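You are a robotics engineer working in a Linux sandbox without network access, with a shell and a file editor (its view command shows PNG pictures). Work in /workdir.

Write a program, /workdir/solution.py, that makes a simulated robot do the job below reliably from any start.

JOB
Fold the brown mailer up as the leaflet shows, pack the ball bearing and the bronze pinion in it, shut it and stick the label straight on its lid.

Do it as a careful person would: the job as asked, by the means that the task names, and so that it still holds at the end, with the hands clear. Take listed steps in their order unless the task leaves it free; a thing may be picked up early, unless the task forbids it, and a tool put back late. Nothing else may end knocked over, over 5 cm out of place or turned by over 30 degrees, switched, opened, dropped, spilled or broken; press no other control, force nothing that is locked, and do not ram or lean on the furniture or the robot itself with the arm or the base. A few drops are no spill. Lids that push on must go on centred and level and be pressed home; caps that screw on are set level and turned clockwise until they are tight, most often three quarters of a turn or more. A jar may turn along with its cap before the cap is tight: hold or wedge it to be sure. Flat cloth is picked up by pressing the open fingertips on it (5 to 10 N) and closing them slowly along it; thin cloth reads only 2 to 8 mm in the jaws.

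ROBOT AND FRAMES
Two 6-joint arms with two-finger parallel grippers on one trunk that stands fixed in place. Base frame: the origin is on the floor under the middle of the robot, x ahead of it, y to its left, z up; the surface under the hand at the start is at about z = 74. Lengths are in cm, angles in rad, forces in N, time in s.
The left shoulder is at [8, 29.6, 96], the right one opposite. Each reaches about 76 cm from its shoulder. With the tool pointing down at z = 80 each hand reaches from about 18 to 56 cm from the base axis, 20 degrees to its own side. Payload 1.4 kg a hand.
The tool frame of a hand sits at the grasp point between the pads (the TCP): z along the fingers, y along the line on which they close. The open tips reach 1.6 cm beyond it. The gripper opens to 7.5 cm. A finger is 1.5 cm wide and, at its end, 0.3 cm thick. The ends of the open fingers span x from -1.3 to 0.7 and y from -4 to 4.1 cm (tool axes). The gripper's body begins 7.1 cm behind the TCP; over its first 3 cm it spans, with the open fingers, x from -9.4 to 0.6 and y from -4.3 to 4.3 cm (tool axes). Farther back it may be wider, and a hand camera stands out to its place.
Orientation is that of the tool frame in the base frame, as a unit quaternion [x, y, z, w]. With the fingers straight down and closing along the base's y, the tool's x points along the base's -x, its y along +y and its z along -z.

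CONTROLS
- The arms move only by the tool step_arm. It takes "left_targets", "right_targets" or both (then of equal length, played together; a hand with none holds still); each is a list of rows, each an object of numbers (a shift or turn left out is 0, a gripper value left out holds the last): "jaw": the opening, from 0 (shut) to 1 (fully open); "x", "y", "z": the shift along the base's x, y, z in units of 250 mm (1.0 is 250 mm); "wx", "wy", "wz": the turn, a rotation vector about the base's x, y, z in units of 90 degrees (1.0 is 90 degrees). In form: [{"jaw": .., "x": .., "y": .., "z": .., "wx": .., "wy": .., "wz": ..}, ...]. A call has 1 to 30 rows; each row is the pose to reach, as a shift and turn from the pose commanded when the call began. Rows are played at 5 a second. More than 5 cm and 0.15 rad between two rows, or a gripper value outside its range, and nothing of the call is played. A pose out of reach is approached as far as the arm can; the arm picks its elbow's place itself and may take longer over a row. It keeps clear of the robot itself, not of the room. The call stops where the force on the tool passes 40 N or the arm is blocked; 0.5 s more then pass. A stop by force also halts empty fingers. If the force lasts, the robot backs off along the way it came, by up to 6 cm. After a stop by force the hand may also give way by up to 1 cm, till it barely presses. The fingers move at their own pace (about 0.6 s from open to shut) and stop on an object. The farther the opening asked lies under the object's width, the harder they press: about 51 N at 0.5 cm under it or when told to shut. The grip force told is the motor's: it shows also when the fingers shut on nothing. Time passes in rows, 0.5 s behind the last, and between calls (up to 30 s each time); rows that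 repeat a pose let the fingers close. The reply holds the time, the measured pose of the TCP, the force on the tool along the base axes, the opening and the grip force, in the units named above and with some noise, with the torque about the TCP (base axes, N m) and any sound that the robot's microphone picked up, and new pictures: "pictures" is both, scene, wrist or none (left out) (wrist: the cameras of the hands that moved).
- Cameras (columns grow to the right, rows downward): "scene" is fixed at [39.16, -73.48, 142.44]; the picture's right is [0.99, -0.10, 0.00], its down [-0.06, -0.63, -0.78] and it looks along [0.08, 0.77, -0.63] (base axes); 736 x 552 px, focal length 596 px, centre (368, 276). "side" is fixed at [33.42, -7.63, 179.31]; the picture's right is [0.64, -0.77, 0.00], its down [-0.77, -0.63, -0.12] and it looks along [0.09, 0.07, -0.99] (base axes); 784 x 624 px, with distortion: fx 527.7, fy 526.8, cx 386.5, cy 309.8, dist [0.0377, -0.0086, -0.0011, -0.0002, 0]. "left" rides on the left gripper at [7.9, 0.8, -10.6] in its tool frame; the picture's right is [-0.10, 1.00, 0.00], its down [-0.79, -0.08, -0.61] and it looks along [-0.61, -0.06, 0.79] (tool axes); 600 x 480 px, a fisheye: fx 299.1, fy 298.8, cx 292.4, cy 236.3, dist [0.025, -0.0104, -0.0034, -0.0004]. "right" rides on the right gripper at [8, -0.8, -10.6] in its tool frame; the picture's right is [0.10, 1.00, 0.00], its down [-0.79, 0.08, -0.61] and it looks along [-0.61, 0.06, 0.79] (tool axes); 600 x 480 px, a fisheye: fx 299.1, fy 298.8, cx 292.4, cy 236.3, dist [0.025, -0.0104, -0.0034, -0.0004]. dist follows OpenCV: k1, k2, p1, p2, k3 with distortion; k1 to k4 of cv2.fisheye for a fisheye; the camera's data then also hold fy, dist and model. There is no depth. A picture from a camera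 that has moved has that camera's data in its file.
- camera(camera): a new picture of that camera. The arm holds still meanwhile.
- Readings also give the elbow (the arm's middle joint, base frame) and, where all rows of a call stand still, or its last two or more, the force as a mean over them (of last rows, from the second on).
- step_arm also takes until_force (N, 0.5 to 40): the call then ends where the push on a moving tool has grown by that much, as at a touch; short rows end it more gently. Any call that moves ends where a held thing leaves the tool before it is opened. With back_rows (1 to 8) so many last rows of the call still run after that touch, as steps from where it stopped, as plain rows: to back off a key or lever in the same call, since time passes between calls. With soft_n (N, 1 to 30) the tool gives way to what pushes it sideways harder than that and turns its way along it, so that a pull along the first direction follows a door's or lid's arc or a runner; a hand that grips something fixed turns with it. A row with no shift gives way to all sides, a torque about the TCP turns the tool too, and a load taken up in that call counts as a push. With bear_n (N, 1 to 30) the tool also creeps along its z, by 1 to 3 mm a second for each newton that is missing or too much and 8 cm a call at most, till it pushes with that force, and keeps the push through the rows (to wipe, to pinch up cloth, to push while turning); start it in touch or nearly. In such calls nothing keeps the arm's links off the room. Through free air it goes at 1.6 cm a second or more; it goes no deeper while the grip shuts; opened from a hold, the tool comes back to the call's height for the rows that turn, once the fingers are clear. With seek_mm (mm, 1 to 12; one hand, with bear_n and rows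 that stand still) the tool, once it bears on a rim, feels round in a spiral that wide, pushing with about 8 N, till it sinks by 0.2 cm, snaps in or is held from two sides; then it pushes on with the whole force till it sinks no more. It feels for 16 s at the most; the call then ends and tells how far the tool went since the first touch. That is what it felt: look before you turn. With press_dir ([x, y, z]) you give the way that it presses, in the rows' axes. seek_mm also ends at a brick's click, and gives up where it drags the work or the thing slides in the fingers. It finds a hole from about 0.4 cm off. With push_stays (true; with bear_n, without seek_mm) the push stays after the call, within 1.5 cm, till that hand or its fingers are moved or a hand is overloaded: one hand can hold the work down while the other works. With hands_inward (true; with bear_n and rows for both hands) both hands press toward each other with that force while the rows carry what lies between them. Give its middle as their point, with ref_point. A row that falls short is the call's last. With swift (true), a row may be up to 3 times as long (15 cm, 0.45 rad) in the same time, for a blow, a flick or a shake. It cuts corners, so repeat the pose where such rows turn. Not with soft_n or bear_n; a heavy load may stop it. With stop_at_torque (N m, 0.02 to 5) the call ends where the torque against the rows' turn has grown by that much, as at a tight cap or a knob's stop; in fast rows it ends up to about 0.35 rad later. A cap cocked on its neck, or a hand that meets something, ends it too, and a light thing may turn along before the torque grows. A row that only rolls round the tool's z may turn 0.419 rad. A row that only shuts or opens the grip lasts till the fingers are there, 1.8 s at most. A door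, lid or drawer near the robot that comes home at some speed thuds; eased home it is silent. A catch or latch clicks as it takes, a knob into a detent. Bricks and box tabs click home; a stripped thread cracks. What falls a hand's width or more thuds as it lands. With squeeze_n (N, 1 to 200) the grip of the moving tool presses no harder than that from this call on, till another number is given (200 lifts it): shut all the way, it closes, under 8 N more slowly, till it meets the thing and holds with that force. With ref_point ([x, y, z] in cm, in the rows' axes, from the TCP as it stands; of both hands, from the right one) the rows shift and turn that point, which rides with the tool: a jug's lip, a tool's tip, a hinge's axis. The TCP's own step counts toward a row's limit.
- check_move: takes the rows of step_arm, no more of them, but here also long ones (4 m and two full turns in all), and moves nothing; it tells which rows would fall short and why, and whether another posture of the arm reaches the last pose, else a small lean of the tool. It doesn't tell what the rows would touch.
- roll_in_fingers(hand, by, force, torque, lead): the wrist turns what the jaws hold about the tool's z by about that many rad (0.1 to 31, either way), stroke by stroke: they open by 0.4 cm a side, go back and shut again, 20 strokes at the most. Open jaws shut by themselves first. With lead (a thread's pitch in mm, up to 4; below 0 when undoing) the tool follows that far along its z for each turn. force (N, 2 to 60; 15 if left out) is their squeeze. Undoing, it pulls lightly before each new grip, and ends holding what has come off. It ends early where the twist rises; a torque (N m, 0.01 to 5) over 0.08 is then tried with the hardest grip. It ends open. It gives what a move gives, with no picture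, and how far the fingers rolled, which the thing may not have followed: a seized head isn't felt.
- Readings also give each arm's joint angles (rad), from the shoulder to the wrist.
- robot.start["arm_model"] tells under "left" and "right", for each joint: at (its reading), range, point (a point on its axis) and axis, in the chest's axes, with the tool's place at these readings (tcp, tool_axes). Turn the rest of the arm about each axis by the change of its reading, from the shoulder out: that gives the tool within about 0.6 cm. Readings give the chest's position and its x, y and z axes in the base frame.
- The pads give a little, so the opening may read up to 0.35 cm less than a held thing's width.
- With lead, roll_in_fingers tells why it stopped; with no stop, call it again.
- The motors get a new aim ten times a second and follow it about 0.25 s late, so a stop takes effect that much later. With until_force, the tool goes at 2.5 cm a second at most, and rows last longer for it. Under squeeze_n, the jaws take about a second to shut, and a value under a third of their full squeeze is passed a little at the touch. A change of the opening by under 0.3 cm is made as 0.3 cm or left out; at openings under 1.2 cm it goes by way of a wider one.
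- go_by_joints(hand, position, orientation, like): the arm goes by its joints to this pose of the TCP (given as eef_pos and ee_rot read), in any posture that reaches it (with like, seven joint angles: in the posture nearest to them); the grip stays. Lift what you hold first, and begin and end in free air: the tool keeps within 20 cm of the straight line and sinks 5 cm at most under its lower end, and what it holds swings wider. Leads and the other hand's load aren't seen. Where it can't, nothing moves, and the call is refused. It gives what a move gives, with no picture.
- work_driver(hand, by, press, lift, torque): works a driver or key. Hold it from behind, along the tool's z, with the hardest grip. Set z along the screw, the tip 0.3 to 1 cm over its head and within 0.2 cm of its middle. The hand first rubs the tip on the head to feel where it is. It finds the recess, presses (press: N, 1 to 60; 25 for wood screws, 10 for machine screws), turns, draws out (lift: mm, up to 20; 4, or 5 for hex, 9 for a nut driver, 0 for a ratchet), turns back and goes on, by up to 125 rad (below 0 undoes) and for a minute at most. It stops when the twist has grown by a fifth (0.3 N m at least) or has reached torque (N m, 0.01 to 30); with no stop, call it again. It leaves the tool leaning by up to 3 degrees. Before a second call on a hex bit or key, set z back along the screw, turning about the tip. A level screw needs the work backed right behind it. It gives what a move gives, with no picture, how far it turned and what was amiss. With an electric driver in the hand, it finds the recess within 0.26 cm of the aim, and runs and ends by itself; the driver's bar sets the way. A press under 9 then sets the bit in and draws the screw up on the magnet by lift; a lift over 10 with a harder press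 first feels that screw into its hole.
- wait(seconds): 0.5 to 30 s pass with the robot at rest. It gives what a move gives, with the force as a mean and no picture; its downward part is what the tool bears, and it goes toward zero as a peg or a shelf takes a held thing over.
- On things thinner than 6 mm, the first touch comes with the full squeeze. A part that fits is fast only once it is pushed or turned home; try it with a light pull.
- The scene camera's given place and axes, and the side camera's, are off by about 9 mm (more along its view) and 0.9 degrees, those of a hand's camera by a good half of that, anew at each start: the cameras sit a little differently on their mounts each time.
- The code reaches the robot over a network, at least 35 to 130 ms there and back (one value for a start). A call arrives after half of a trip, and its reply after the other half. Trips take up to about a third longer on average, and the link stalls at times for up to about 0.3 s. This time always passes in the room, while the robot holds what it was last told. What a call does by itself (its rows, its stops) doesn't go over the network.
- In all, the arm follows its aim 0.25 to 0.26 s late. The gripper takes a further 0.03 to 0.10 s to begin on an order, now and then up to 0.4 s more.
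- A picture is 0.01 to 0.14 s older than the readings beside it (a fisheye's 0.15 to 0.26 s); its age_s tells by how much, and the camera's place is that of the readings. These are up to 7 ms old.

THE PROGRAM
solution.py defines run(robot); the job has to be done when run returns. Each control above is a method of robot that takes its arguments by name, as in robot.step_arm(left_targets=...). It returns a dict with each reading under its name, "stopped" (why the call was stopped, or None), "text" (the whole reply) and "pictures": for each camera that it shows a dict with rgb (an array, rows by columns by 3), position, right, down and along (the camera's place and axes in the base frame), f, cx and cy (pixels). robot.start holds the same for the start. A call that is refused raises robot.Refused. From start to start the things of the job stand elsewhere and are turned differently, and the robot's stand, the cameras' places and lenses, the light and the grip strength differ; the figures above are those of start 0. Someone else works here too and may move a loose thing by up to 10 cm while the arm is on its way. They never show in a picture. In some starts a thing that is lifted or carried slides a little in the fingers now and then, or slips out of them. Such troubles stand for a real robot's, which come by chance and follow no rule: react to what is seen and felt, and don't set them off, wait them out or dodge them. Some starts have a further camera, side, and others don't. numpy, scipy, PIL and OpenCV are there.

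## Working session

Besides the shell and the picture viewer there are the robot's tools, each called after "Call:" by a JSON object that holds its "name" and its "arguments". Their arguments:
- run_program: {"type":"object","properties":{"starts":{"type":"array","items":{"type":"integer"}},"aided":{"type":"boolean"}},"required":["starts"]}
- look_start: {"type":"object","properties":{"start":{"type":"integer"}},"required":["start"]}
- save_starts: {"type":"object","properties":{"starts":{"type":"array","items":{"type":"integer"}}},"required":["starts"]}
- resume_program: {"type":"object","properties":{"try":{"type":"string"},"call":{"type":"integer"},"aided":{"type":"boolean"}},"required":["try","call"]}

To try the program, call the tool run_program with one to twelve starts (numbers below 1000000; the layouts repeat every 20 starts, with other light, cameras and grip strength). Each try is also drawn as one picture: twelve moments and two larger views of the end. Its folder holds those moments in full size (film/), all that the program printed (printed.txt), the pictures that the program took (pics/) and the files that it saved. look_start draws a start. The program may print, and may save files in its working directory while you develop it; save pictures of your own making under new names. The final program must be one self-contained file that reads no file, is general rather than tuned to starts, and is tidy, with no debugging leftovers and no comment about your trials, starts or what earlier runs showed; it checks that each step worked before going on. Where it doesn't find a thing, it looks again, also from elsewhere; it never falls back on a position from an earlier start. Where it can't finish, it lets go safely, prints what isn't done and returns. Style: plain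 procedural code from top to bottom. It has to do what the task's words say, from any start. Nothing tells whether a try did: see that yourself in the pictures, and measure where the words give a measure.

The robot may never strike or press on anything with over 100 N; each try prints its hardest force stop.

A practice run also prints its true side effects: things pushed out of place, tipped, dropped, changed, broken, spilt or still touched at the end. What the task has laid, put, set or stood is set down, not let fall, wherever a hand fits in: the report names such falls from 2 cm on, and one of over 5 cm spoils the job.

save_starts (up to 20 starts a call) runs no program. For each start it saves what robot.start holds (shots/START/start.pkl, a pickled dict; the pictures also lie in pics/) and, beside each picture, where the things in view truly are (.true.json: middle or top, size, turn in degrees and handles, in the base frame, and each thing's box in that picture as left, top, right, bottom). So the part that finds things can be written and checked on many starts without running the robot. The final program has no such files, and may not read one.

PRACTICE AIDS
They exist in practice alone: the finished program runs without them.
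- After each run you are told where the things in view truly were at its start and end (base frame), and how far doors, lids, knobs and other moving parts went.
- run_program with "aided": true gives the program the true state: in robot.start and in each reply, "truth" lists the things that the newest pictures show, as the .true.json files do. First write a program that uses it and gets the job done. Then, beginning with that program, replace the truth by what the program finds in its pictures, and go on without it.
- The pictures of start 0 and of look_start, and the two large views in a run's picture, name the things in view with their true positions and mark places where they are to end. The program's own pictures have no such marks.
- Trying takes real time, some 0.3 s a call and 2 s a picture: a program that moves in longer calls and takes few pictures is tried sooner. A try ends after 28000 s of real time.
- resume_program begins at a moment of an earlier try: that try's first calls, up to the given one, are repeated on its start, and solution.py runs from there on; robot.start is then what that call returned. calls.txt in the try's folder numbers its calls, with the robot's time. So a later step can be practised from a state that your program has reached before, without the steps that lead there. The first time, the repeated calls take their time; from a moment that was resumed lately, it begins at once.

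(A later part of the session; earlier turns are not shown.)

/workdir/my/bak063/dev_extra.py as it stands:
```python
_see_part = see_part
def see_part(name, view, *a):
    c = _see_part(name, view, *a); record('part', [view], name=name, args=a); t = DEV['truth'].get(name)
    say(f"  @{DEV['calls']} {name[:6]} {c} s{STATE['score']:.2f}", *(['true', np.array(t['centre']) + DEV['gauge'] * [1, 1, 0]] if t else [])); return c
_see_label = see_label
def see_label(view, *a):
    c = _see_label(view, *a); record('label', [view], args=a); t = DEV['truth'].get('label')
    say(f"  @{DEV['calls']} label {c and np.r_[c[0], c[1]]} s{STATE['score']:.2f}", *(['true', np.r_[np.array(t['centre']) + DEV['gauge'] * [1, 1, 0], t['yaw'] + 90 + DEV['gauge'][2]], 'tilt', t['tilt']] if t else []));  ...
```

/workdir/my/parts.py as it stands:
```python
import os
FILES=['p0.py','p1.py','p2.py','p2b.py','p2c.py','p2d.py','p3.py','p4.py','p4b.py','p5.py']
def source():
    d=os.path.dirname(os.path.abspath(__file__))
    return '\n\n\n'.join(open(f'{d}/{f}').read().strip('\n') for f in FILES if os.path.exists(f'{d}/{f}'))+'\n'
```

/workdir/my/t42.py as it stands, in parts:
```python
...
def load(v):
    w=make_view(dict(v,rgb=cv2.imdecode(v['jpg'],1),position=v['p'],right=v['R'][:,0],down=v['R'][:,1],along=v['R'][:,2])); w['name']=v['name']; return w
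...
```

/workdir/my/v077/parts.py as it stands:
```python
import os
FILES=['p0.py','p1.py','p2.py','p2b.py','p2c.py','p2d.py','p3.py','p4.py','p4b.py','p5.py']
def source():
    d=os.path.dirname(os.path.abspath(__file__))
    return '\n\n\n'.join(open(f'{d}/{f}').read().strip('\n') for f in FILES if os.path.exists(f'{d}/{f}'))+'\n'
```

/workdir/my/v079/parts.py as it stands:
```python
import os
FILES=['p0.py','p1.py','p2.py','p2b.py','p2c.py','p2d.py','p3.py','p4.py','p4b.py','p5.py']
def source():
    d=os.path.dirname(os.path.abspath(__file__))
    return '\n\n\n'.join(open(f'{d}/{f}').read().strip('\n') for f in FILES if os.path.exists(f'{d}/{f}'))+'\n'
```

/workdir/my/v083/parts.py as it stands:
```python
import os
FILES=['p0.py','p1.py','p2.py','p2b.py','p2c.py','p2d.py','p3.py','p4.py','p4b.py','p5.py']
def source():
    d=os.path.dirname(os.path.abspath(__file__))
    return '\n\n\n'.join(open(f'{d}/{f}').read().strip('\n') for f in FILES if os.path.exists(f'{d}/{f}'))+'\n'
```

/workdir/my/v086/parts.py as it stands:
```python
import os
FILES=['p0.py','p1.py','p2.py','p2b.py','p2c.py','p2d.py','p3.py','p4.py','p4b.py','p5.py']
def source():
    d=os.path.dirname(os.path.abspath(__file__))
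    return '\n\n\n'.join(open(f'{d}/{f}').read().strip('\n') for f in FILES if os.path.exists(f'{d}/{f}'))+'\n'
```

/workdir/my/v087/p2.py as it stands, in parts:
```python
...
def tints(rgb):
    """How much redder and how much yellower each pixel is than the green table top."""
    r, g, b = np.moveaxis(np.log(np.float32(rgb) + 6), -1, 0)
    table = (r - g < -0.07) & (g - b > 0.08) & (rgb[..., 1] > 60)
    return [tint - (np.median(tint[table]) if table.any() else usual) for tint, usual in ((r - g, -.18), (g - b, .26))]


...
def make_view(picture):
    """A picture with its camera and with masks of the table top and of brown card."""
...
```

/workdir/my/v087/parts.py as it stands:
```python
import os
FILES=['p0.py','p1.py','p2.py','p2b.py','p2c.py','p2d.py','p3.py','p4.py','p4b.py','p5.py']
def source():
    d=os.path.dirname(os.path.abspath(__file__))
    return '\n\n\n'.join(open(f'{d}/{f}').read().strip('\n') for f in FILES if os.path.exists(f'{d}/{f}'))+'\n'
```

View /workdir/runs/087_start33306/film.png

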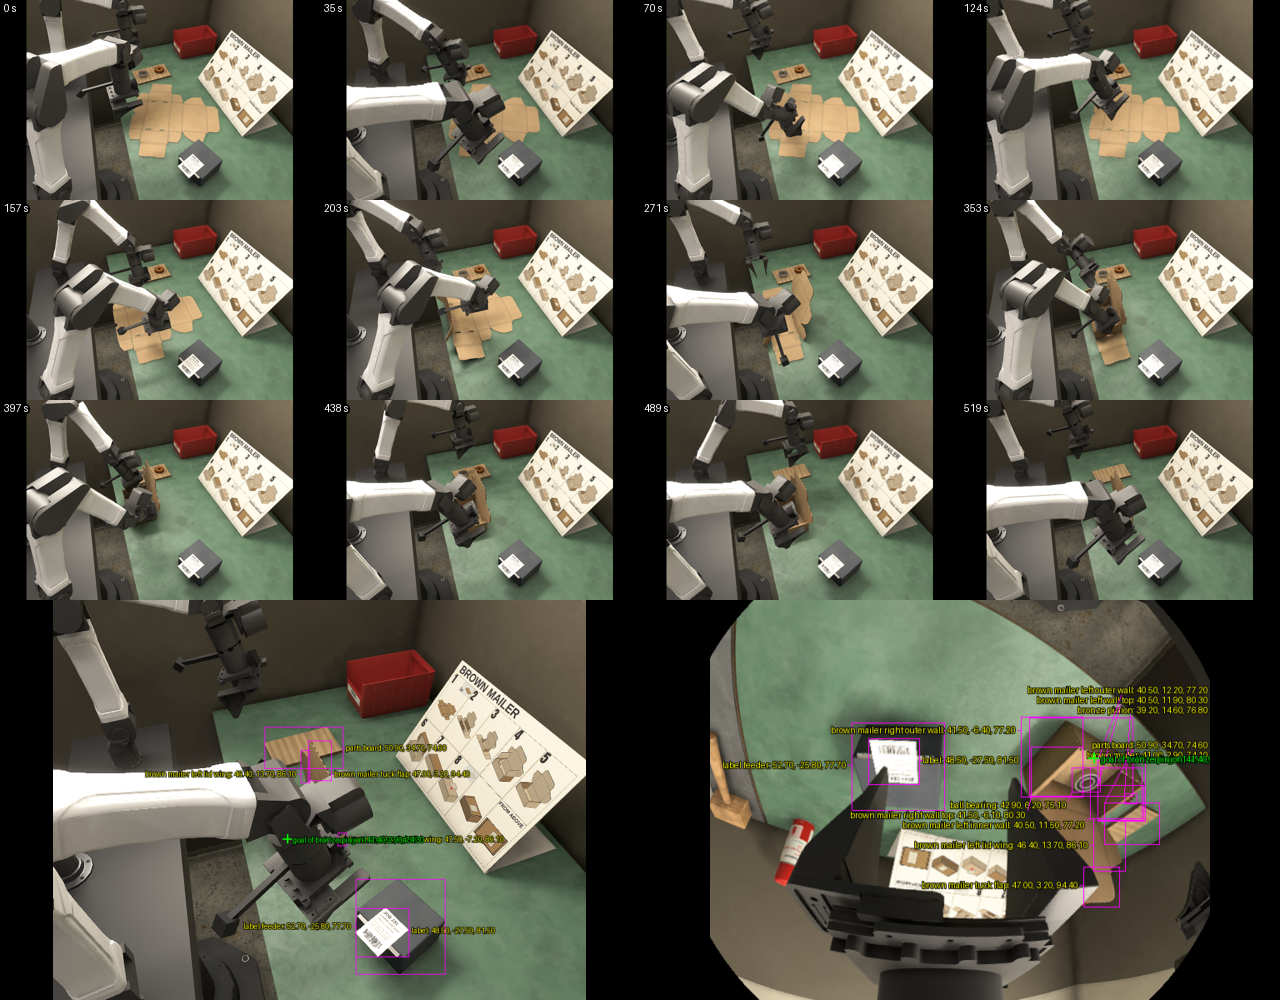

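```bash
cd /workdir/runs/087_start33306; ls; ls pics | tail -40; tail -90 calls.txt | cut -c1-260
```

```text
calls.txt
film
film.png
pics
printed.txt
solution.py
381_left.json
381_left.png
383_left.json
383_left.png
385_left.json
385_left.png
387_left.json
387_left.png
389_left.json
389_left.png
392_left.json
392_left.png
397_scene.json
397_scene.png
398_side.json
398_side.png
399_left.json
399_left.png
400_right.json
400_right.png
402_left.json
402_left.png
404_left.json
404_left.png
406_left.json
406_left.png
408_left.json
408_left.png
410_left.json
410_left.png
412_left.json
412_left.png
417_scene.json
417_scene.png
418_side.json
418_side.png
419_left.json
419_left.png
420_right.json
420_right.png
298 428.8 s step_arm
299 431.0 s step_arm
300 431.1 s camera
301 431.1 s camera
302 431.2 s camera
303 431.3 s camera
304 434.4 s step_arm
305 434.5 s camera
306 437.7 s step_arm
307 437.8 s camera
308 437.8 s camera
309 437.9 s camera
310 438.0 s camera
311 438.1 s camera
312 440.6 s step_arm
313 440.7 s camera
314 442.5 s step_arm
315 444.2 s step_arm
316 445.2 s step_arm
317 446.8 s step_arm
318 447.8 s step_arm
319 449.4 s step_arm
320 452.0 s step_arm
321 453.4 s step_arm
322 455.0 s step_arm
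323 456.2 s step_arm
324 458.4 s step_arm
325 458.5 s camera
326 458.6 s camera
327 458.7 s camera
328 458.8 s camera
329 458.8 s camera
330 460.0 s step_arm
331 460.0 s camera
332 463.3 s step_arm
333 463.3 s camera
334 463.4 s camera
335 463.5 s camera
336 463.6 s camera
337 463.6 s camera
338 466.0 s step_arm
339 466.0 s camera
340 467.8 s step_arm
341 469.4 s step_arm
342 470.4 s step_arm
343 472.6 s step_arm
344 473.5 s step_arm
345 474.9 s step_arm
346 476.3 s step_arm
347 477.1 s step_arm
348 478.7 s step_arm
349 478.7 s camera
350 481.9 s step_arm
351 482.0 s camera
352 483.6 s step_arm
353 483.7 s camera
354 485.7 s step_arm
355 485.8 s camera
356 487.4 s step_arm
357 487.5 s camera
358 489.5 s step_arm
359 489.5 s camera
360 490.9 s step_arm
361 493.3 s step_arm
362 494.7 s step_arm
363 496.9 s step_arm
364 496.9 s camera
365 497.0 s camera
366 497.1 s camera
367 497.2 s camera
368 500.4 s step_arm
369 500.5 s camera
370 503.9 s step_arm
371 504.0 s camera
372 505.6 s step_arm
373 505.7 s camera
374 507.8 s step_arm
375 507.9 s camera
376 509.5 s step_arm
377 509.6 s camera
378 511.6 s step_arm
379 511.6 s camera
380 513.0 s step_arm
381 515.4 s step_arm
382 516.8 s step_arm
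383 518.8 s step_arm
384 518.9 s camera
385 518.9 s camera
386 519.0 s camera
387 519.1 s camera
```

```bash
cd /workdir/runs/087_start33306; python3 -c "
from PIL import Image
import glob
fs=['381','383','385','387','389','392']
W=Image.new('RGB',(1800,960))
for i,f in enumerate(fs):
    W.paste(Image.open(f'pics/{f}_left.png'),(600*(i%3),480*(i//3)))
W.save('/workdir/my/tmp_slip.png')
"; ls pics | grep left.png | tail -24 | tr '\n' ' '
```

```text
(no output)
```

View /workdir/my/tmp_slip.png

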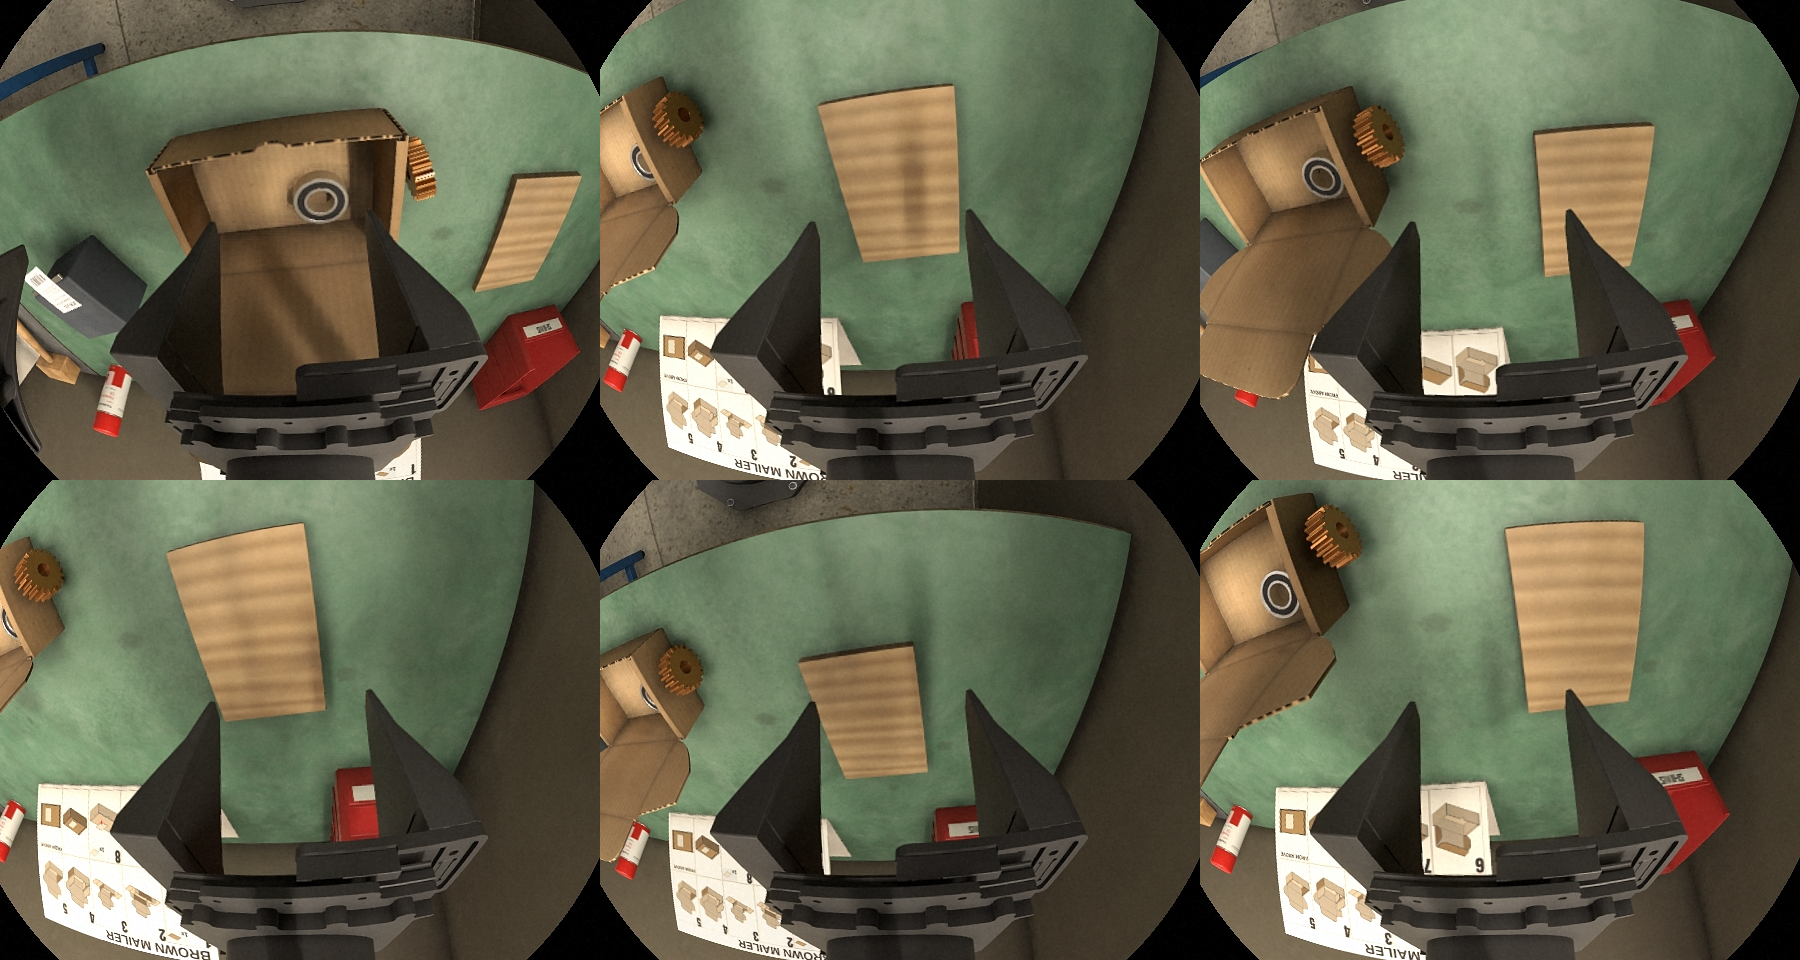

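```bash
cd /workdir/my; cat mk.py; cat harness.py 2>/dev/null | head -120; ls
```

```text
"""mk.py [RUNDIR STAGE] [NAME=VALUE...] -> solution.py with harness;  mk.py final -> plain"""
import sys,glob,pickle
sys.path.insert(0,'/workdir/my'); from parts import source
a=[x for x in sys.argv[1:] if '=' not in x]; opts=[x for x in sys.argv[1:] if '=' in x]; s=source()
if a!=['final']:
    res=None
    if a:
        d=glob.glob(f'/workdir/runs/{a[0]}*')[0]; call,res=pickle.load(open(d+'/marks.pkl','rb'))[int(a[1])]; print('resume',d.split('/')[-1],'call',call)
    s+='\n_run = run; _prepare = prepare; CHEAT = 0; NOSIDE = 0; FILM = None; END = 99\n'+''.join(o+'\n' for o in opts)+'RESUME = %r\n'%res+open('/workdir/my/dev.py').read().replace('    else: prepare(spy)\n','    else: _prepare(spy)\n')+'def prepare(robot): pass\n'+open('/workdir/my/dev_extra.py').read()
open('/workdir/solution.py','w').write(s); compile(s,'solution.py','exec'); print(len(source().splitlines()),'lines')
a.png
b.png
bak063
body.py
body_pinch.py
cal_11.pkl
cal_16.pkl
cal_2.pkl
cal_7.pkl
dev.py
dev_extra.py
dry.py
dry2.py
dry_extra.py
dryall.sh
e1.py
e2.py
e3.py
e4.py
e5.py
e6.py
ed.py
geo.py
kin.py
lib0.py
lib1.py
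lib2.py
lib3.py
lib4.py
lin55.pkl
mk.py
mk.sh
mont.py
off.py
p0.py
p1.py
p2.py
p2b.py
p2c.py
p2d.py
p3.py
p4.py
p4b.py
p5.py
parts.py
rec55.pkl
rec_007.pkl
rs1.pkl
rs2.pkl
sc_0.png
sc_12.png
sc_16.png
sc_4.png
sc_8.png
show.sh
srch.py
st.py
st7.sh
st_025.py
st_051.py
st_053.py
st_054.py
st_cal.py
t1.py
t10.py
t11.py
t12.py
t13.py
t14.py
t15.py
t16.py
t17.py
t18.py
t19.py
t2.py
t20.py
t21.py
t22.py
t23.py
t24.py
t25.py
t26.py
t27.py
t28.py
t29.py
t3.py
t30.py
t31.py
t32.py
t33.py
t34.py
t35.py
t36.py
t37.py
t38.py
t39.py
t4.py
t40.py
t41.py
t42.py
t43.py
t44.py
t45.py
t46.py
t5.py
t6.py
t7.py
t8.py
t9.py
tmp_slip.png
tmpl.npy
tmpl.py
v077
v079
v083
v086
v087
vis.py
```

```bash
cd /workdir/my; cat dev.py; echo ------; cat dev_extra.py; echo -----; cat show.sh; cat ed.py; python3 mk.py END=12
```

```text
# ================================================================ development harness
import pickle, time, os
np.set_printoptions(precision=1, suppress=True, linewidth=200)
DEV = dict(calls=0, truth={}, log=[], gauge=np.zeros(3), stage=0)
SHORT = {'front wall': 'front', 'back wall': 'back', 'tuck flap': 'tuck', 'left lid wing': 'left wing', 'right lid wing': 'right wing'}
def abbr(n): return ''.join(w[0] for w in n.split()) if ' ' in n else n[:2].upper()
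class Spy:
    def __init__(s, r): s.r = r; s.start = r.start; s.Refused = r.Refused; s.note(r.start)
    def note(s, r):
        for t in r.get('truth', []): DEV['truth'][t['name']] = t
    def __getattr__(s, n):
        def f(**k):
            DEV['calls'] += 1
            if n == 'step_arm' and FILM and FILM[0] <= DEV['stage'] <= FILM[1]: k['pictures'] = FILM[3] if len(FILM) > 3 else 'scene'
            r = getattr(s.r, n)(**k); s.note(r)
            if n == 'step_arm':
                odd = [f'{a}: {v}'[:260] for a, v in r.items() if isinstance(v, str) and a != 'text' and 'stop' not in a[:4] or a == 'stopped' and v]
                line = f"{DEV['calls']} " + ' '.join(f"{h[0]} F{np.array(r[h + '_force']).round().astype(int)} w{r[h + '_width']} g{r[h + '_grip_force']:.0f}" for h in HAND.values() if h + '_targets' in k) + ' '.join([''] + odd)
                STATE['reply'] = r
                if 'pictures' in k:
                    STATE['reply'] = r; b = true_box()
                    for kk, h in HAND.items():
                        if h + '_targets' in k:
                            p, R = tip_now(kk); line += f" {h[0]}tip{rz(-b[2]) @ (p - [b[0], b[1], TABLE])} z{(rz(-b[2]) @ R)[:, 2] * 57}".replace('. ', ' ')
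                    line += ' ' + true_text()
                DEV['full'].write(line + '\n')
            return r
        return f
def true_box():
    m = DEV['truth'].get('brown mailer')
    return m and np.array([*m['centre'][:2], (m['yaw'] + 270) % 360 - 180.]) + DEV['gauge']
def true_folds(): return {SHORT.get(n[13:], n[13:]): t['now'] for n, t in DEV['truth'].items() if 'now' in t and SHORT.get(n[13:], n[13:]) in PANELS}
def true_text():
    if not DEV['truth']: return ''
    old = DEV.setdefault('shown', {}); new = {n: a for n, a in true_folds().items() if abs(a - old.get(n, 0)) > (.9 if FILM else 2)}; old.update(new)
    return f"{true_box()} t{DEV['truth']['brown mailer']['tilt']} " + ' '.join(f'{abbr(n)}={a:.0f}' for n, a in new.items())
def say(*a): print(*a, file=DEV['full']); DEV['full'].flush()
def record(kind, views, **more):
    DEV['log'].append(dict(kind=kind, stage=DEV['stage'], calls=DEV['calls'], truth=dict(DEV['truth']), gauge=DEV['gauge'], **more,
        views=[{k: v for k, v in w.items() if k not in ('rgb', 'red', 'yellow', 'warm', 'table', 'card', 'trust')} for w in views]))
_make_view = make_view
def make_view(picture): return dict(_make_view(picture), jpg=cv2.imencode('.jpg', picture['rgb'], [cv2.IMWRITE_JPEG_QUALITY, 95, cv2.IMWRITE_JPEG_SAMPLING_FACTOR, cv2.IMWRITE_JPEG_SAMPLING_FACTOR_444])[1])
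_look = look
def look(camera):
    v = _look(camera); DEV.setdefault('recent', []).append(v); del DEV['recent'][:-6]; return v
_calibrate = calibrate
def calibrate(*a):
    ok = _calibrate(*a)
    if DEV['truth']: DEV['gauge'] = np.zeros(3); DEV['gauge'] = STATE['box'] - true_box()
    say('calibrated', ok, STATE['box'], 'gauge', DEV['gauge'], list(STATE['cameras']), ARM[1]['errors'], ARM[-1]['errors']); return ok
_locate = locate
def locate(*a, **k):
    before = STATE['box']; DEV['recent'] = []
    try: return _locate(*a, **k)
    finally:
        record('box', DEV['recent'], before=before, folds=dict(STATE['folds']), box=STATE['box'])
        text = f"  @{DEV['calls']} box {STATE['box']} moved {STATE['box'] - before} n{STATE.get('matches', 0):.0f}"
        if DEV['truth']:
            error = STATE['box'] - true_box(); T = true_folds()
            text += f" ERR {error} " + true_text() + ' | ' + ' '.join(f'{abbr(n)}:{a:.0f}/{T.get(n, 0):.0f}' for n, a in STATE['angles'].items() if abs(a - T.get(n, 0)) > 4 and 'ear' not in n or (n, DEV['stage']) in (('back', 6), ('lid', 14), ('lid', 15)))
            if CHEAT and np.abs(error[:2]).max() > .5: STATE['box'] = true_box(); text += ' CHEAT'
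        else: text += ' '.join(f' {abbr(n)}:{a:.0f}' for n, a in STATE['angles'].items() if abs(a - STATE['folds'][n]) > 4)
        say(text)
def run(robot):
    DEV['full'] = open('full.txt', 'w'); spy = Spy(robot); marks = {}
    if NOSIDE == 1 or NOSIDE == 2 and round(robot.start['left_eef_pos'][0] * 10) % 2: robot.start['pictures'].pop('side', 0)
    if RESUME:
        st = pickle.loads(RESUME); ARM.update(st['ARM']); STATE.update(st['STATE'], robot=spy, reply=robot.start); DEV.update(st['DEV'])
    else: prepare(spy)
    _steps = list(STEPS)
    def wrap(i, text, tries, step, *args):
        def f():
            if i < DEV['stage'] or i >= END: return
            DEV['stage'] = i; say('==', i, text, '@', DEV['calls'])
            marks[i if i not in marks else i + 100] = (DEV['calls'], pickle.dumps(dict(ARM=ARM, STATE={k: v for k, v in STATE.items() if k not in ('robot', 'reply', 'views')}, DEV={k: DEV[k] for k in ('calls', 'gauge', 'stage', 'truth')})))
            try: step(*args)
            except Exception as e: say('  FAILED', repr(e)); raise
        return text, tries, f
    STEPS[:] = [wrap(i, *s) for i, s in enumerate(_steps)]
    try: _run(spy)
    finally:
        STEPS[:] = _steps; say('END', true_text()); pickle.dump(marks, open('marks.pkl', 'wb')); pickle.dump(DEV['log'], open('log.pkl', 'wb'))
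_make_rows = make_rows
def make_rows(*a):
    rows, leads = _make_rows(*a)
    if FILM and FILM[0] <= DEV['stage'] <= FILM[1] and len(FILM) > 2 and len(leads) > FILM[2] + 2:
        n = sum(i <= leads[FILM[2] - 1] for i in leads); return {k: r[:n] for k, r in rows.items()}, leads[:n]
    return rows, leads
------
_see_part = see_part
def see_part(name, view, *a):
    c = _see_part(name, view, *a); record('part', [view], name=name, args=a); t = DEV['truth'].get(name)
    say(f"  @{DEV['calls']} {name[:6]} {c} s{STATE['score']:.2f}", *(['true', np.array(t['centre']) + DEV['gauge'] * [1, 1, 0]] if t else [])); return c
_see_label = see_label
def true_label():
    t = DEV['truth'].get('label'); return ['true', np.r_[np.array(t['centre']) + DEV['gauge'] * [1, 1, 0], t['yaw'] + 90 + DEV['gauge'][2]], 'tilt', t['tilt']] if t else []
def see_label(view, *a):
    c = _see_label(view, *a); record('label', [view], args=a)
    say(f"  @{DEV['calls']} label {c and np.r_[c[0], c[1]]} s{STATE['score']:.2f}", *true_label(), *(['inbox', rz(-STATE['box'][2]) @ (c[0] - in_box((0, 0, 0))), round(c[1] - STATE['box'][2], 1)] if c and a[1] < FEEDER else [])); return c
_label_in_hand = label_in_hand
def label_in_hand(*a):
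    c = _label_in_hand(*a); record('held', STATE['views'], args=a, tip=tip_now(-1)[0]); say(f"  @{DEV['calls']} held {c} s{STATE['score']:.2f} tip {tip_now(-1)[0]} az {a[0]:.1f}", *true_label()); return c
_seen_fold = seen_fold
def seen_fold(name, *a):
    s = _seen_fold(name, *a); say(f"  seen {abbr(name)} {s:.0f} want {a[1]} true {true_folds().get(name, -99):.0f}"); return s
_move = move
def move(*paths, **k):
    was = {h: ARM[h]['unsure'] for h in HAND}
    _move(*paths, **k)
    say('sf', *(f"{HAND[h][0]}{shortfall(h):.1f}" + ' @resolved' * (was[h] and not ARM[h]['unsure']) for h in HAND))
_scan = scan
def scan(*a):
    r = _scan(*a); STATE['score'] = r[1]; return r
_fit_box = fit_box
def fit_box(*a):
    r = _fit_box(*a); STATE['matches'] = r[2]; return r
-----
#!/bin/sh
# show.sh RUN [FROM TO [all]]
for d in /workdir/runs/$1; do echo "## $d" | sed 's/.*runs.//'
awk -v a=${2:-0} -v b=${3:-99} -v all=${4:-0} '/^==/{s=$2; r=0; if(s>=a&&s<=b&&all!="0")print; next} /reach/{if(r++>1)next} s>=a&&s<=b&&(all!="0"||/@|stopped|heard|reach|END|^ /){print s": "$0}' $d/full.txt | sed 's/ moved [^]]*\]//; s/ [lr][fb]e:[0-9]*\/[0-9]*//g; s/  */ /g; s/, approached as far as the arm can//' | cut -c1-170; done | head -150
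def sub(f,a,b):
    s=open(f).read(); assert s.count(a)==1,(f,a,s.count(a)); open(f,'w').write(s.replace(a,b))
def cut(f,a,b,new):
    s=open(f).read(); i=s.index(a); j=s.index(b,i) if b else len(s); open(f,'w').write(s[:i]+new+s[j:])
1423 lines
```

Call:
{"name": "run_program", "arguments": {"starts": [33306], "aided": true}}

```text
start 33306: the program ran to its end; ended at 484 s after 355 calls; force stops 0; side effects: none; picture: runs/088_start33306/film.png
truly, at the start (base frame, cm): brown mailer middle [45.4, 4.3, 74.1], turned -113.0 degrees; ball bearing middle [46.0, 34.4, 76.0], turned -86.0 degrees; brown mailer inside top [45.8, 4.2, 74.3], turned -113.0 degrees; bronze pinion middle [55.9, 35.1, 76.0], turned -86.0 degrees; label middle [48.5, -27.5, 81.5], turned -68.0 degrees; brown mailer right front ear middle [32.7, -2.9, 74.1], turned to -0.0 degrees (shut 90.0, open 0.0); brown mailer left front ear middle [41.9, 18.5, 74.1], turned to -0.0 degrees (shut 90.0, open 0.0); brown mailer right wall top middle [39.2, -10.2, 74.1], turned to 0.0 degrees (shut 90.0, open 0.0); brown mailer right inner wall middle [37.9, -13.2, 74.1], turned to 0.0 degrees (shut 90.0, open 0.0); brown mailer right outer wall middle [40.5, -7.1, 74.1], turned to -0.0 degrees (shut 90.0, open 0.0); parts board middle [50.9, 34.7, 74.6], turned -86.0 degrees; brown mailer front wall middle [37.2, 7.9, 74.1], turned to 0.0 degrees (shut 90.0, open 0.0); brown mailer left inner wall middle [53.0, 21.9, 74.1], turned to 0.0 degrees (shut 90.0, open 0.0); brown mailer left wall top middle [51.7, 18.8, 74.1], turned to 0.0 degrees (shut 90.0, open 0.0); brown mailer left outer wall middle [50.3, 15.7, 74.1], turned to -0.0 degrees (shut 90.0, open 0.0); brown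 mailer right back ear middle [48.9, -9.8, 74.1], turned to 0.0 degrees (shut 90.0, open 0.0)
truly, at the end (base frame, cm): brown mailer middle [41.0, 3.8, 74.1], turned -90.0 degrees; ball bearing middle [43.1, 6.8, 75.1], turned -94.0 degrees; brown mailer inside top [41.4, 3.7, 74.3], turned -90.0 degrees; bronze pinion middle [39.2, 2.3, 75.1], turned -93.0 degrees; label middle [48.5, -27.5, 81.5], turned -68.0 degrees; brown mailer lid middle [47.0, 3.7, 86.0], turned to 0.5 degrees (shut 90.0, open 0.0); brown mailer front wall middle [35.0, 3.8, 77.2], turned to 89.3 degrees (shut 90.0, open 0.0); brown mailer tuck flap middle [47.0, 3.7, 94.4], turned to 0.0 degrees (shut 90.0, open 0.0); brown mailer left wall top middle [41.0, 12.8, 80.3], turned to 90.2 degrees (shut 90.0, open 0.0); brown mailer right wall top middle [40.9, -5.3, 80.3], turned to 89.7 degrees (shut 90.0, open 0.0); brown mailer left inner wall middle [41.0, 12.4, 77.2], turned to 89.1 degrees (shut 90.0, open 0.0); brown mailer right inner wall middle [40.9, -4.9, 77.3], turned to 89.6 degrees (shut 90.0, open 0.0); brown mailer left lid wing middle [47.0, 14.2, 86.1], turned to 0.0 degrees (shut 90.0, open 0.0); brown mailer right lid wing middle [46.9, -6.7, 86.1], turned to 0.1 degrees (shut 90.0, open 0.0); brown mailer left outer wall middle [41.0, 13.1, 77.2], turned to 89.5 degrees (shut 90.0, open 0.0); brown mailer right outer wall middle [40.9, -5.6, 77.2], turned to 89.5 degrees (shut 90.0, open 0.0)
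truly, parts that move: brown mailer right front ear turns from 90 (shut) to 0 (open) degrees: -0 at the start, -78.1 to 162.7 on the way, 89.5 at the end; brown mailer left front ear turns from 90 (shut) to 0 (open) degrees: -0 at the start, -78.1 to 162.4 on the way, 89.5 at the end; brown mailer right wall top turns from 90 (shut) to 0 (open) degrees: 0 at the start, -0.2 to 99.4 on the way, 89.7 at the end; brown mailer right inner wall turns from 90 (shut) to 0 (open) degrees: 0 at the start, 0 to 106.7 on the way, 89.6 at the end; brown mailer right outer wall turns from 90 (shut) to 0 (open) degrees: -0 at the start, -0.2 to 90.4 on the way, 89.5 at the end; brown mailer front wall turns from 90 (shut) to 0 (open) degrees: 0 at the start, -0.1 to 161.2 on the way, 89.3 at the end; brown mailer left inner wall turns from 90 (shut) to 0 (open) degrees: 0 at the start, 0 to 108.2 on the way, 89.1 at the end; brown mailer left wall top turns from 90 (shut) to 0 (open) degrees: 0 at the start, 0 to 98.7 on the way, 90.2 at the end
```

```bash
cd /workdir/my; sh show.sh '088_*' 10 11 all | grep -v sf; cat > ../solution.py <<'E'
def run(robot):
    print(robot.start['text'][:1500])
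E
```

```text
088_start33306
== 10 pack the ball bearing @ 303
10: 304 l F[-3 3 -1] w7.49 g0
10: @305 ball b None s0.09 true [45.9 34.1 76. ]
10: 306 l F[-5 0 0] w7.49 g0
10: @307 ball b [46. 34.1 76. ] s0.95 true [45.9 34.1 76. ]
10: @311 box [40.8 3.5 -0.2] n532 ERR [-0.1 0.1 0.7] [40.9 3.4 -0.9] t0 | 
10: 312 l F[0 0 1] w7.49 g0
10: @313 ball b [45.7 33.8 76. ] s0.91 true [45.9 34.1 76. ]
10: 314 l F[0 1 1] w7.49 g0
10: 315 l F[0 0 0] w5.07 g53
10: 316 l F[ 0 1 -2] w5.07 g53
10: 317 l F[ 2 0 -3] w5.07 g53
10: 318 l F[ 0 1 -3] w5.07 g53
10: 319 l F[-2 2 -1] w5.07 g52
10: 320 l F[-1 0 6] w5.07 g53
10: 321 l F[0 2 2] w5.77 g0
10: 322 l F[ 0 0 -1] w5.77 g0
10: 323 l F[ 0 0 -1] w7.49 g0
10: 324 l F[-2 2 -1] w7.49 g0
10: @325 ball b [42.2 6.3 76. ] s0.87 true [43. 6.5 75.1]
10: @329 box [40.9 3.5 -1. ] n389 ERR [-0.1 0.1 -0.1] [40.9 3.5 -0.9] t0 | 
== 11 pack the bronze pinion @ 329
11: 330 l F[-3 1 0] w7.49 g0
11: @331 bronze None s0.16 true [55.8 34.8 76. ]
11: 332 l F[-2 -1 0] w7.49 g0
11: @333 bronze [55.9 34.6 76. ] s0.94 true [55.8 34.8 76. ]
11: @337 box [40.8 3.5 -1. ] n525 ERR [-0.1 0.1 -0.1] [40.9 3.5 -0.9] t0 | 
11: 338 l F[-1 1 1] w7.49 g0
11: @339 bronze [56.1 34.4 76. ] s0.89 true [55.8 34.8 76. ]
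11: 340 l F[0 1 1] w7.49 g0
11: 341 l F[1 0 2] w5.46 g53
11: 342 l F[ 2 1 -4] w5.46 g53
11: 343 l F[ 3 0 -3] w5.46 g53
11: 344 l F[ 0 1 -5] w5.46 g53
11: 345 l F[-3 2 -2] w5.46 g52
11: 346 l F[0 0 6] w5.46 g52
11: 347 l F[-1 0 1] w6.04 g0
11: 348 l F[0 1 0] w6.04 g0
11: 349 l F[ 1 0 -3] w7.45 g0
11: 350 l F[-4 2 -1] w7.45 g0
11: @351 bronze [38.5 2.1 76. ] s0.68 true [39.1 2. 75.1]
11: @355 box [40.9 3.5 -1. ] n375 ERR [-0.1 0.1 -0.1] [40.9 3.5 -0.9] t0 | 
11: END [40.9 3.5 -0.9] t0 
```

Call:
{"name": "resume_program", "arguments": {"try": "087_start33306", "call": 345}}

```text
start 33306: the program ran to its end; ended at 475 s after 0 calls; force stops 0; side effects: none; picture: runs/089_start33306/film.png
truly, at the start (base frame, cm): brown mailer middle [45.4, 4.3, 74.1], turned -113.0 degrees; ball bearing middle [46.0, 34.4, 76.0], turned -86.0 degrees; brown mailer inside top [45.8, 4.2, 74.3], turned -113.0 degrees; bronze pinion middle [55.9, 35.1, 76.0], turned -86.0 degrees; label middle [48.5, -27.5, 81.5], turned -68.0 degrees; brown mailer right front ear middle [32.7, -2.9, 74.1], turned to -0.0 degrees (shut 90.0, open 0.0); brown mailer left front ear middle [41.9, 18.5, 74.1], turned to -0.0 degrees (shut 90.0, open 0.0); brown mailer right wall top middle [39.2, -10.2, 74.1], turned to 0.0 degrees (shut 90.0, open 0.0); brown mailer right inner wall middle [37.9, -13.2, 74.1], turned to 0.0 degrees (shut 90.0, open 0.0); brown mailer right outer wall middle [40.5, -7.1, 74.1], turned to -0.0 degrees (shut 90.0, open 0.0); parts board middle [50.9, 34.7, 74.6], turned -86.0 degrees; brown mailer front wall middle [37.2, 7.9, 74.1], turned to 0.0 degrees (shut 90.0, open 0.0); brown mailer left inner wall middle [53.0, 21.9, 74.1],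 turned to 0.0 degrees (shut 90.0, open 0.0); brown mailer left wall top middle [51.7, 18.8, 74.1], turned to 0.0 degrees (shut 90.0, open 0.0); brown mailer left outer wall middle [50.3, 15.7, 74.1], turned to -0.0 degrees (shut 90.0, open 0.0); brown mailer right back ear middle [48.9, -9.8, 74.1], turned to 0.0 degrees (shut 90.0, open 0.0)
truly, at the end (base frame, cm): brown mailer middle [41.0, 2.9, 74.1], turned -87.0 degrees; ball bearing middle [42.9, 6.2, 75.1], turned -93.0 degrees; brown mailer inside top [41.4, 2.9, 74.3], turned -87.0 degrees; bronze pinion middle [39.2, 14.6, 76.8], turned -163.0 degrees; label middle [48.5, -27.5, 81.5], turned -68.0 degrees; brown mailer left wall top middle [40.5, 11.9, 80.3], turned to 90.2 degrees (shut 90.0, open 0.0); brown mailer left front ear middle [37.2, 11.7, 77.1], turned to 89.5 degrees (shut 90.0, open 0.0); brown mailer left inner wall middle [40.5, 11.5, 77.2], turned to 89.1 degrees (shut 90.0, open 0.0); brown mailer left outer wall middle [40.5, 12.2, 77.2], turned to 89.5 degrees (shut 90.0, open 0.0); brown mailer left lid wing middle [46.4, 13.7, 86.1], turned to 0.0 degrees (shut 90.0, open 0.0); brown mailer left back ear middle [43.8, 12.1, 77.1], turned to 89.5 degrees (shut 90.0, open 0.0); brown mailer front wall middle [35.1, 2.6, 77.2], turned to 89.2 degrees (shut 90.0, open 0.0); brown mailer lid middle [47.0, 3.2, 86.0], turned to 0.4 degrees (shut 90.0, open 0.0); brown mailer back wall middle [46.9, 3.2, 77.2], turned to 89.3 degrees (shut 90.0, open 0.0); brown mailer tuck flap middle [47.0, 3.2, 94.4], turned to 0.0 degrees (shut 90.0, open 0.0); brown mailer right wall top middle [41.5, -6.1, 80.3], turned to 89.8 degrees (shut 90.0, open 0.0)
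truly, parts that move: brown mailer right front ear turns from 90 (shut) to 0 (open) degrees: -0 at the start, -76.1 to 162.2 on the way, 89.5 at the end; brown mailer left front ear turns from 90 (shut) to 0 (open) degrees: -0 at the start, -76.1 to 162.5 on the way, 89.5 at the end; brown mailer right wall top turns from 90 (shut) to 0 (open) degrees: 0 at the start, -0.2 to 99.1 on the way, 89.8 at the end; brown mailer right inner wall turns from 90 (shut) to 0 (open) degrees: 0 at the start, 0 to 106.5 on the way, 89.5 at the end; brown mailer right outer wall turns from 90 (shut) to 0 (open) degrees: -0 at the start, -0.5 to 90.1 on the way, 89.5 at the end; brown mailer front wall turns from 90 (shut) to 0 (open) degrees: 0 at the start, -0.2 to 160.7 on the way, 89.2 at the end; brown mailer left inner wall turns from 90 (shut) to 0 (open) degrees: 0 at the start, 0 to 108.4 on the way, 89.1 at the end; brown mailer left wall top turns from 90 (shut) to 0 (open) degrees: 0 at the start, 0 to 98.1 on the way, 90.2 at the end
t: 474.9
left_eef_pos: [38.14, 9.9, 84.73]
left_ee_rot: [0.018, 0.981, -0.017, 0.195]
left_force: [-0.3, 0.1, -0.3]
left_ft_torque: [-0.01, 0.02, -0.01]
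left_width: 0.0
left_grip_force: 41.4
left_joint angles: [0.579, 0.346, 0.0, 1.965, 0.476, 1.747, 0.511]
left_elbow: [15.19, 23.99, 120.8]
right_eef_pos: [34.84, -16.03, 90.94]
right_ee_rot: [0.035, 0.972, 0.008, 0.233]
right_force: [2.2, 2.5, 1.3]
right_ft_torque: [0.05, -0.03, -0.06]
right_width: 7.49
right_grip_force: 0.0
right_joint angles: [0.496, -0.012, 0.0, 2.14, 0.593, 1.787, 0.522]
right_elbow: [7.5, -29.21, 122.39]
left joints allow a turn about the tool's z of: [2.618, -1.571]
chest position: [-0.0, -0.02, 95.99]
chest axes: [[1.0, 0.0, 0.0], [0.0, 1.0, 0.0], [0.0, 0.0, 1.0]]
stopped in row 4 (left hand): the held thing left the tool; the commanded pose is now the measured one
```

```bash
cd /workdir/my
cat > t47.py <<'E'
import sys,json,numpy as np,cv2
from PIL import Image
from parts import source
exec(source())
d='/workdir/runs/087_start33306/pics/'
rows=[]
for f in ['381','385']:
    p=json.load(open(d+f+'_left.json')); p['rgb']=np.array(Image.open(d+f+'_left.png').convert('RGB'))
    v=make_view(p); red,yel=tints(v['rgb'])
    a=cv2.applyColorMap(np.uint8(np.clip(red/1.2,0,1)*255),cv2.COLORMAP_JET)[...,::-1]
    b=cv2.applyColorMap(np.uint8(np.clip((yel+.3)/1.2,0,1)*255),cv2.COLORMAP_JET)[...,::-1]
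    sl=(slice(70,290),slice(170,490) if f=='381' else slice(0,320))
    rows.append(np.hstack([v['rgb'][sl],a[sl],b[sl]]))
Image.fromarray(np.vstack(rows)).save('a.png')
E
python3 t47.py
```

```text
(no output)
```

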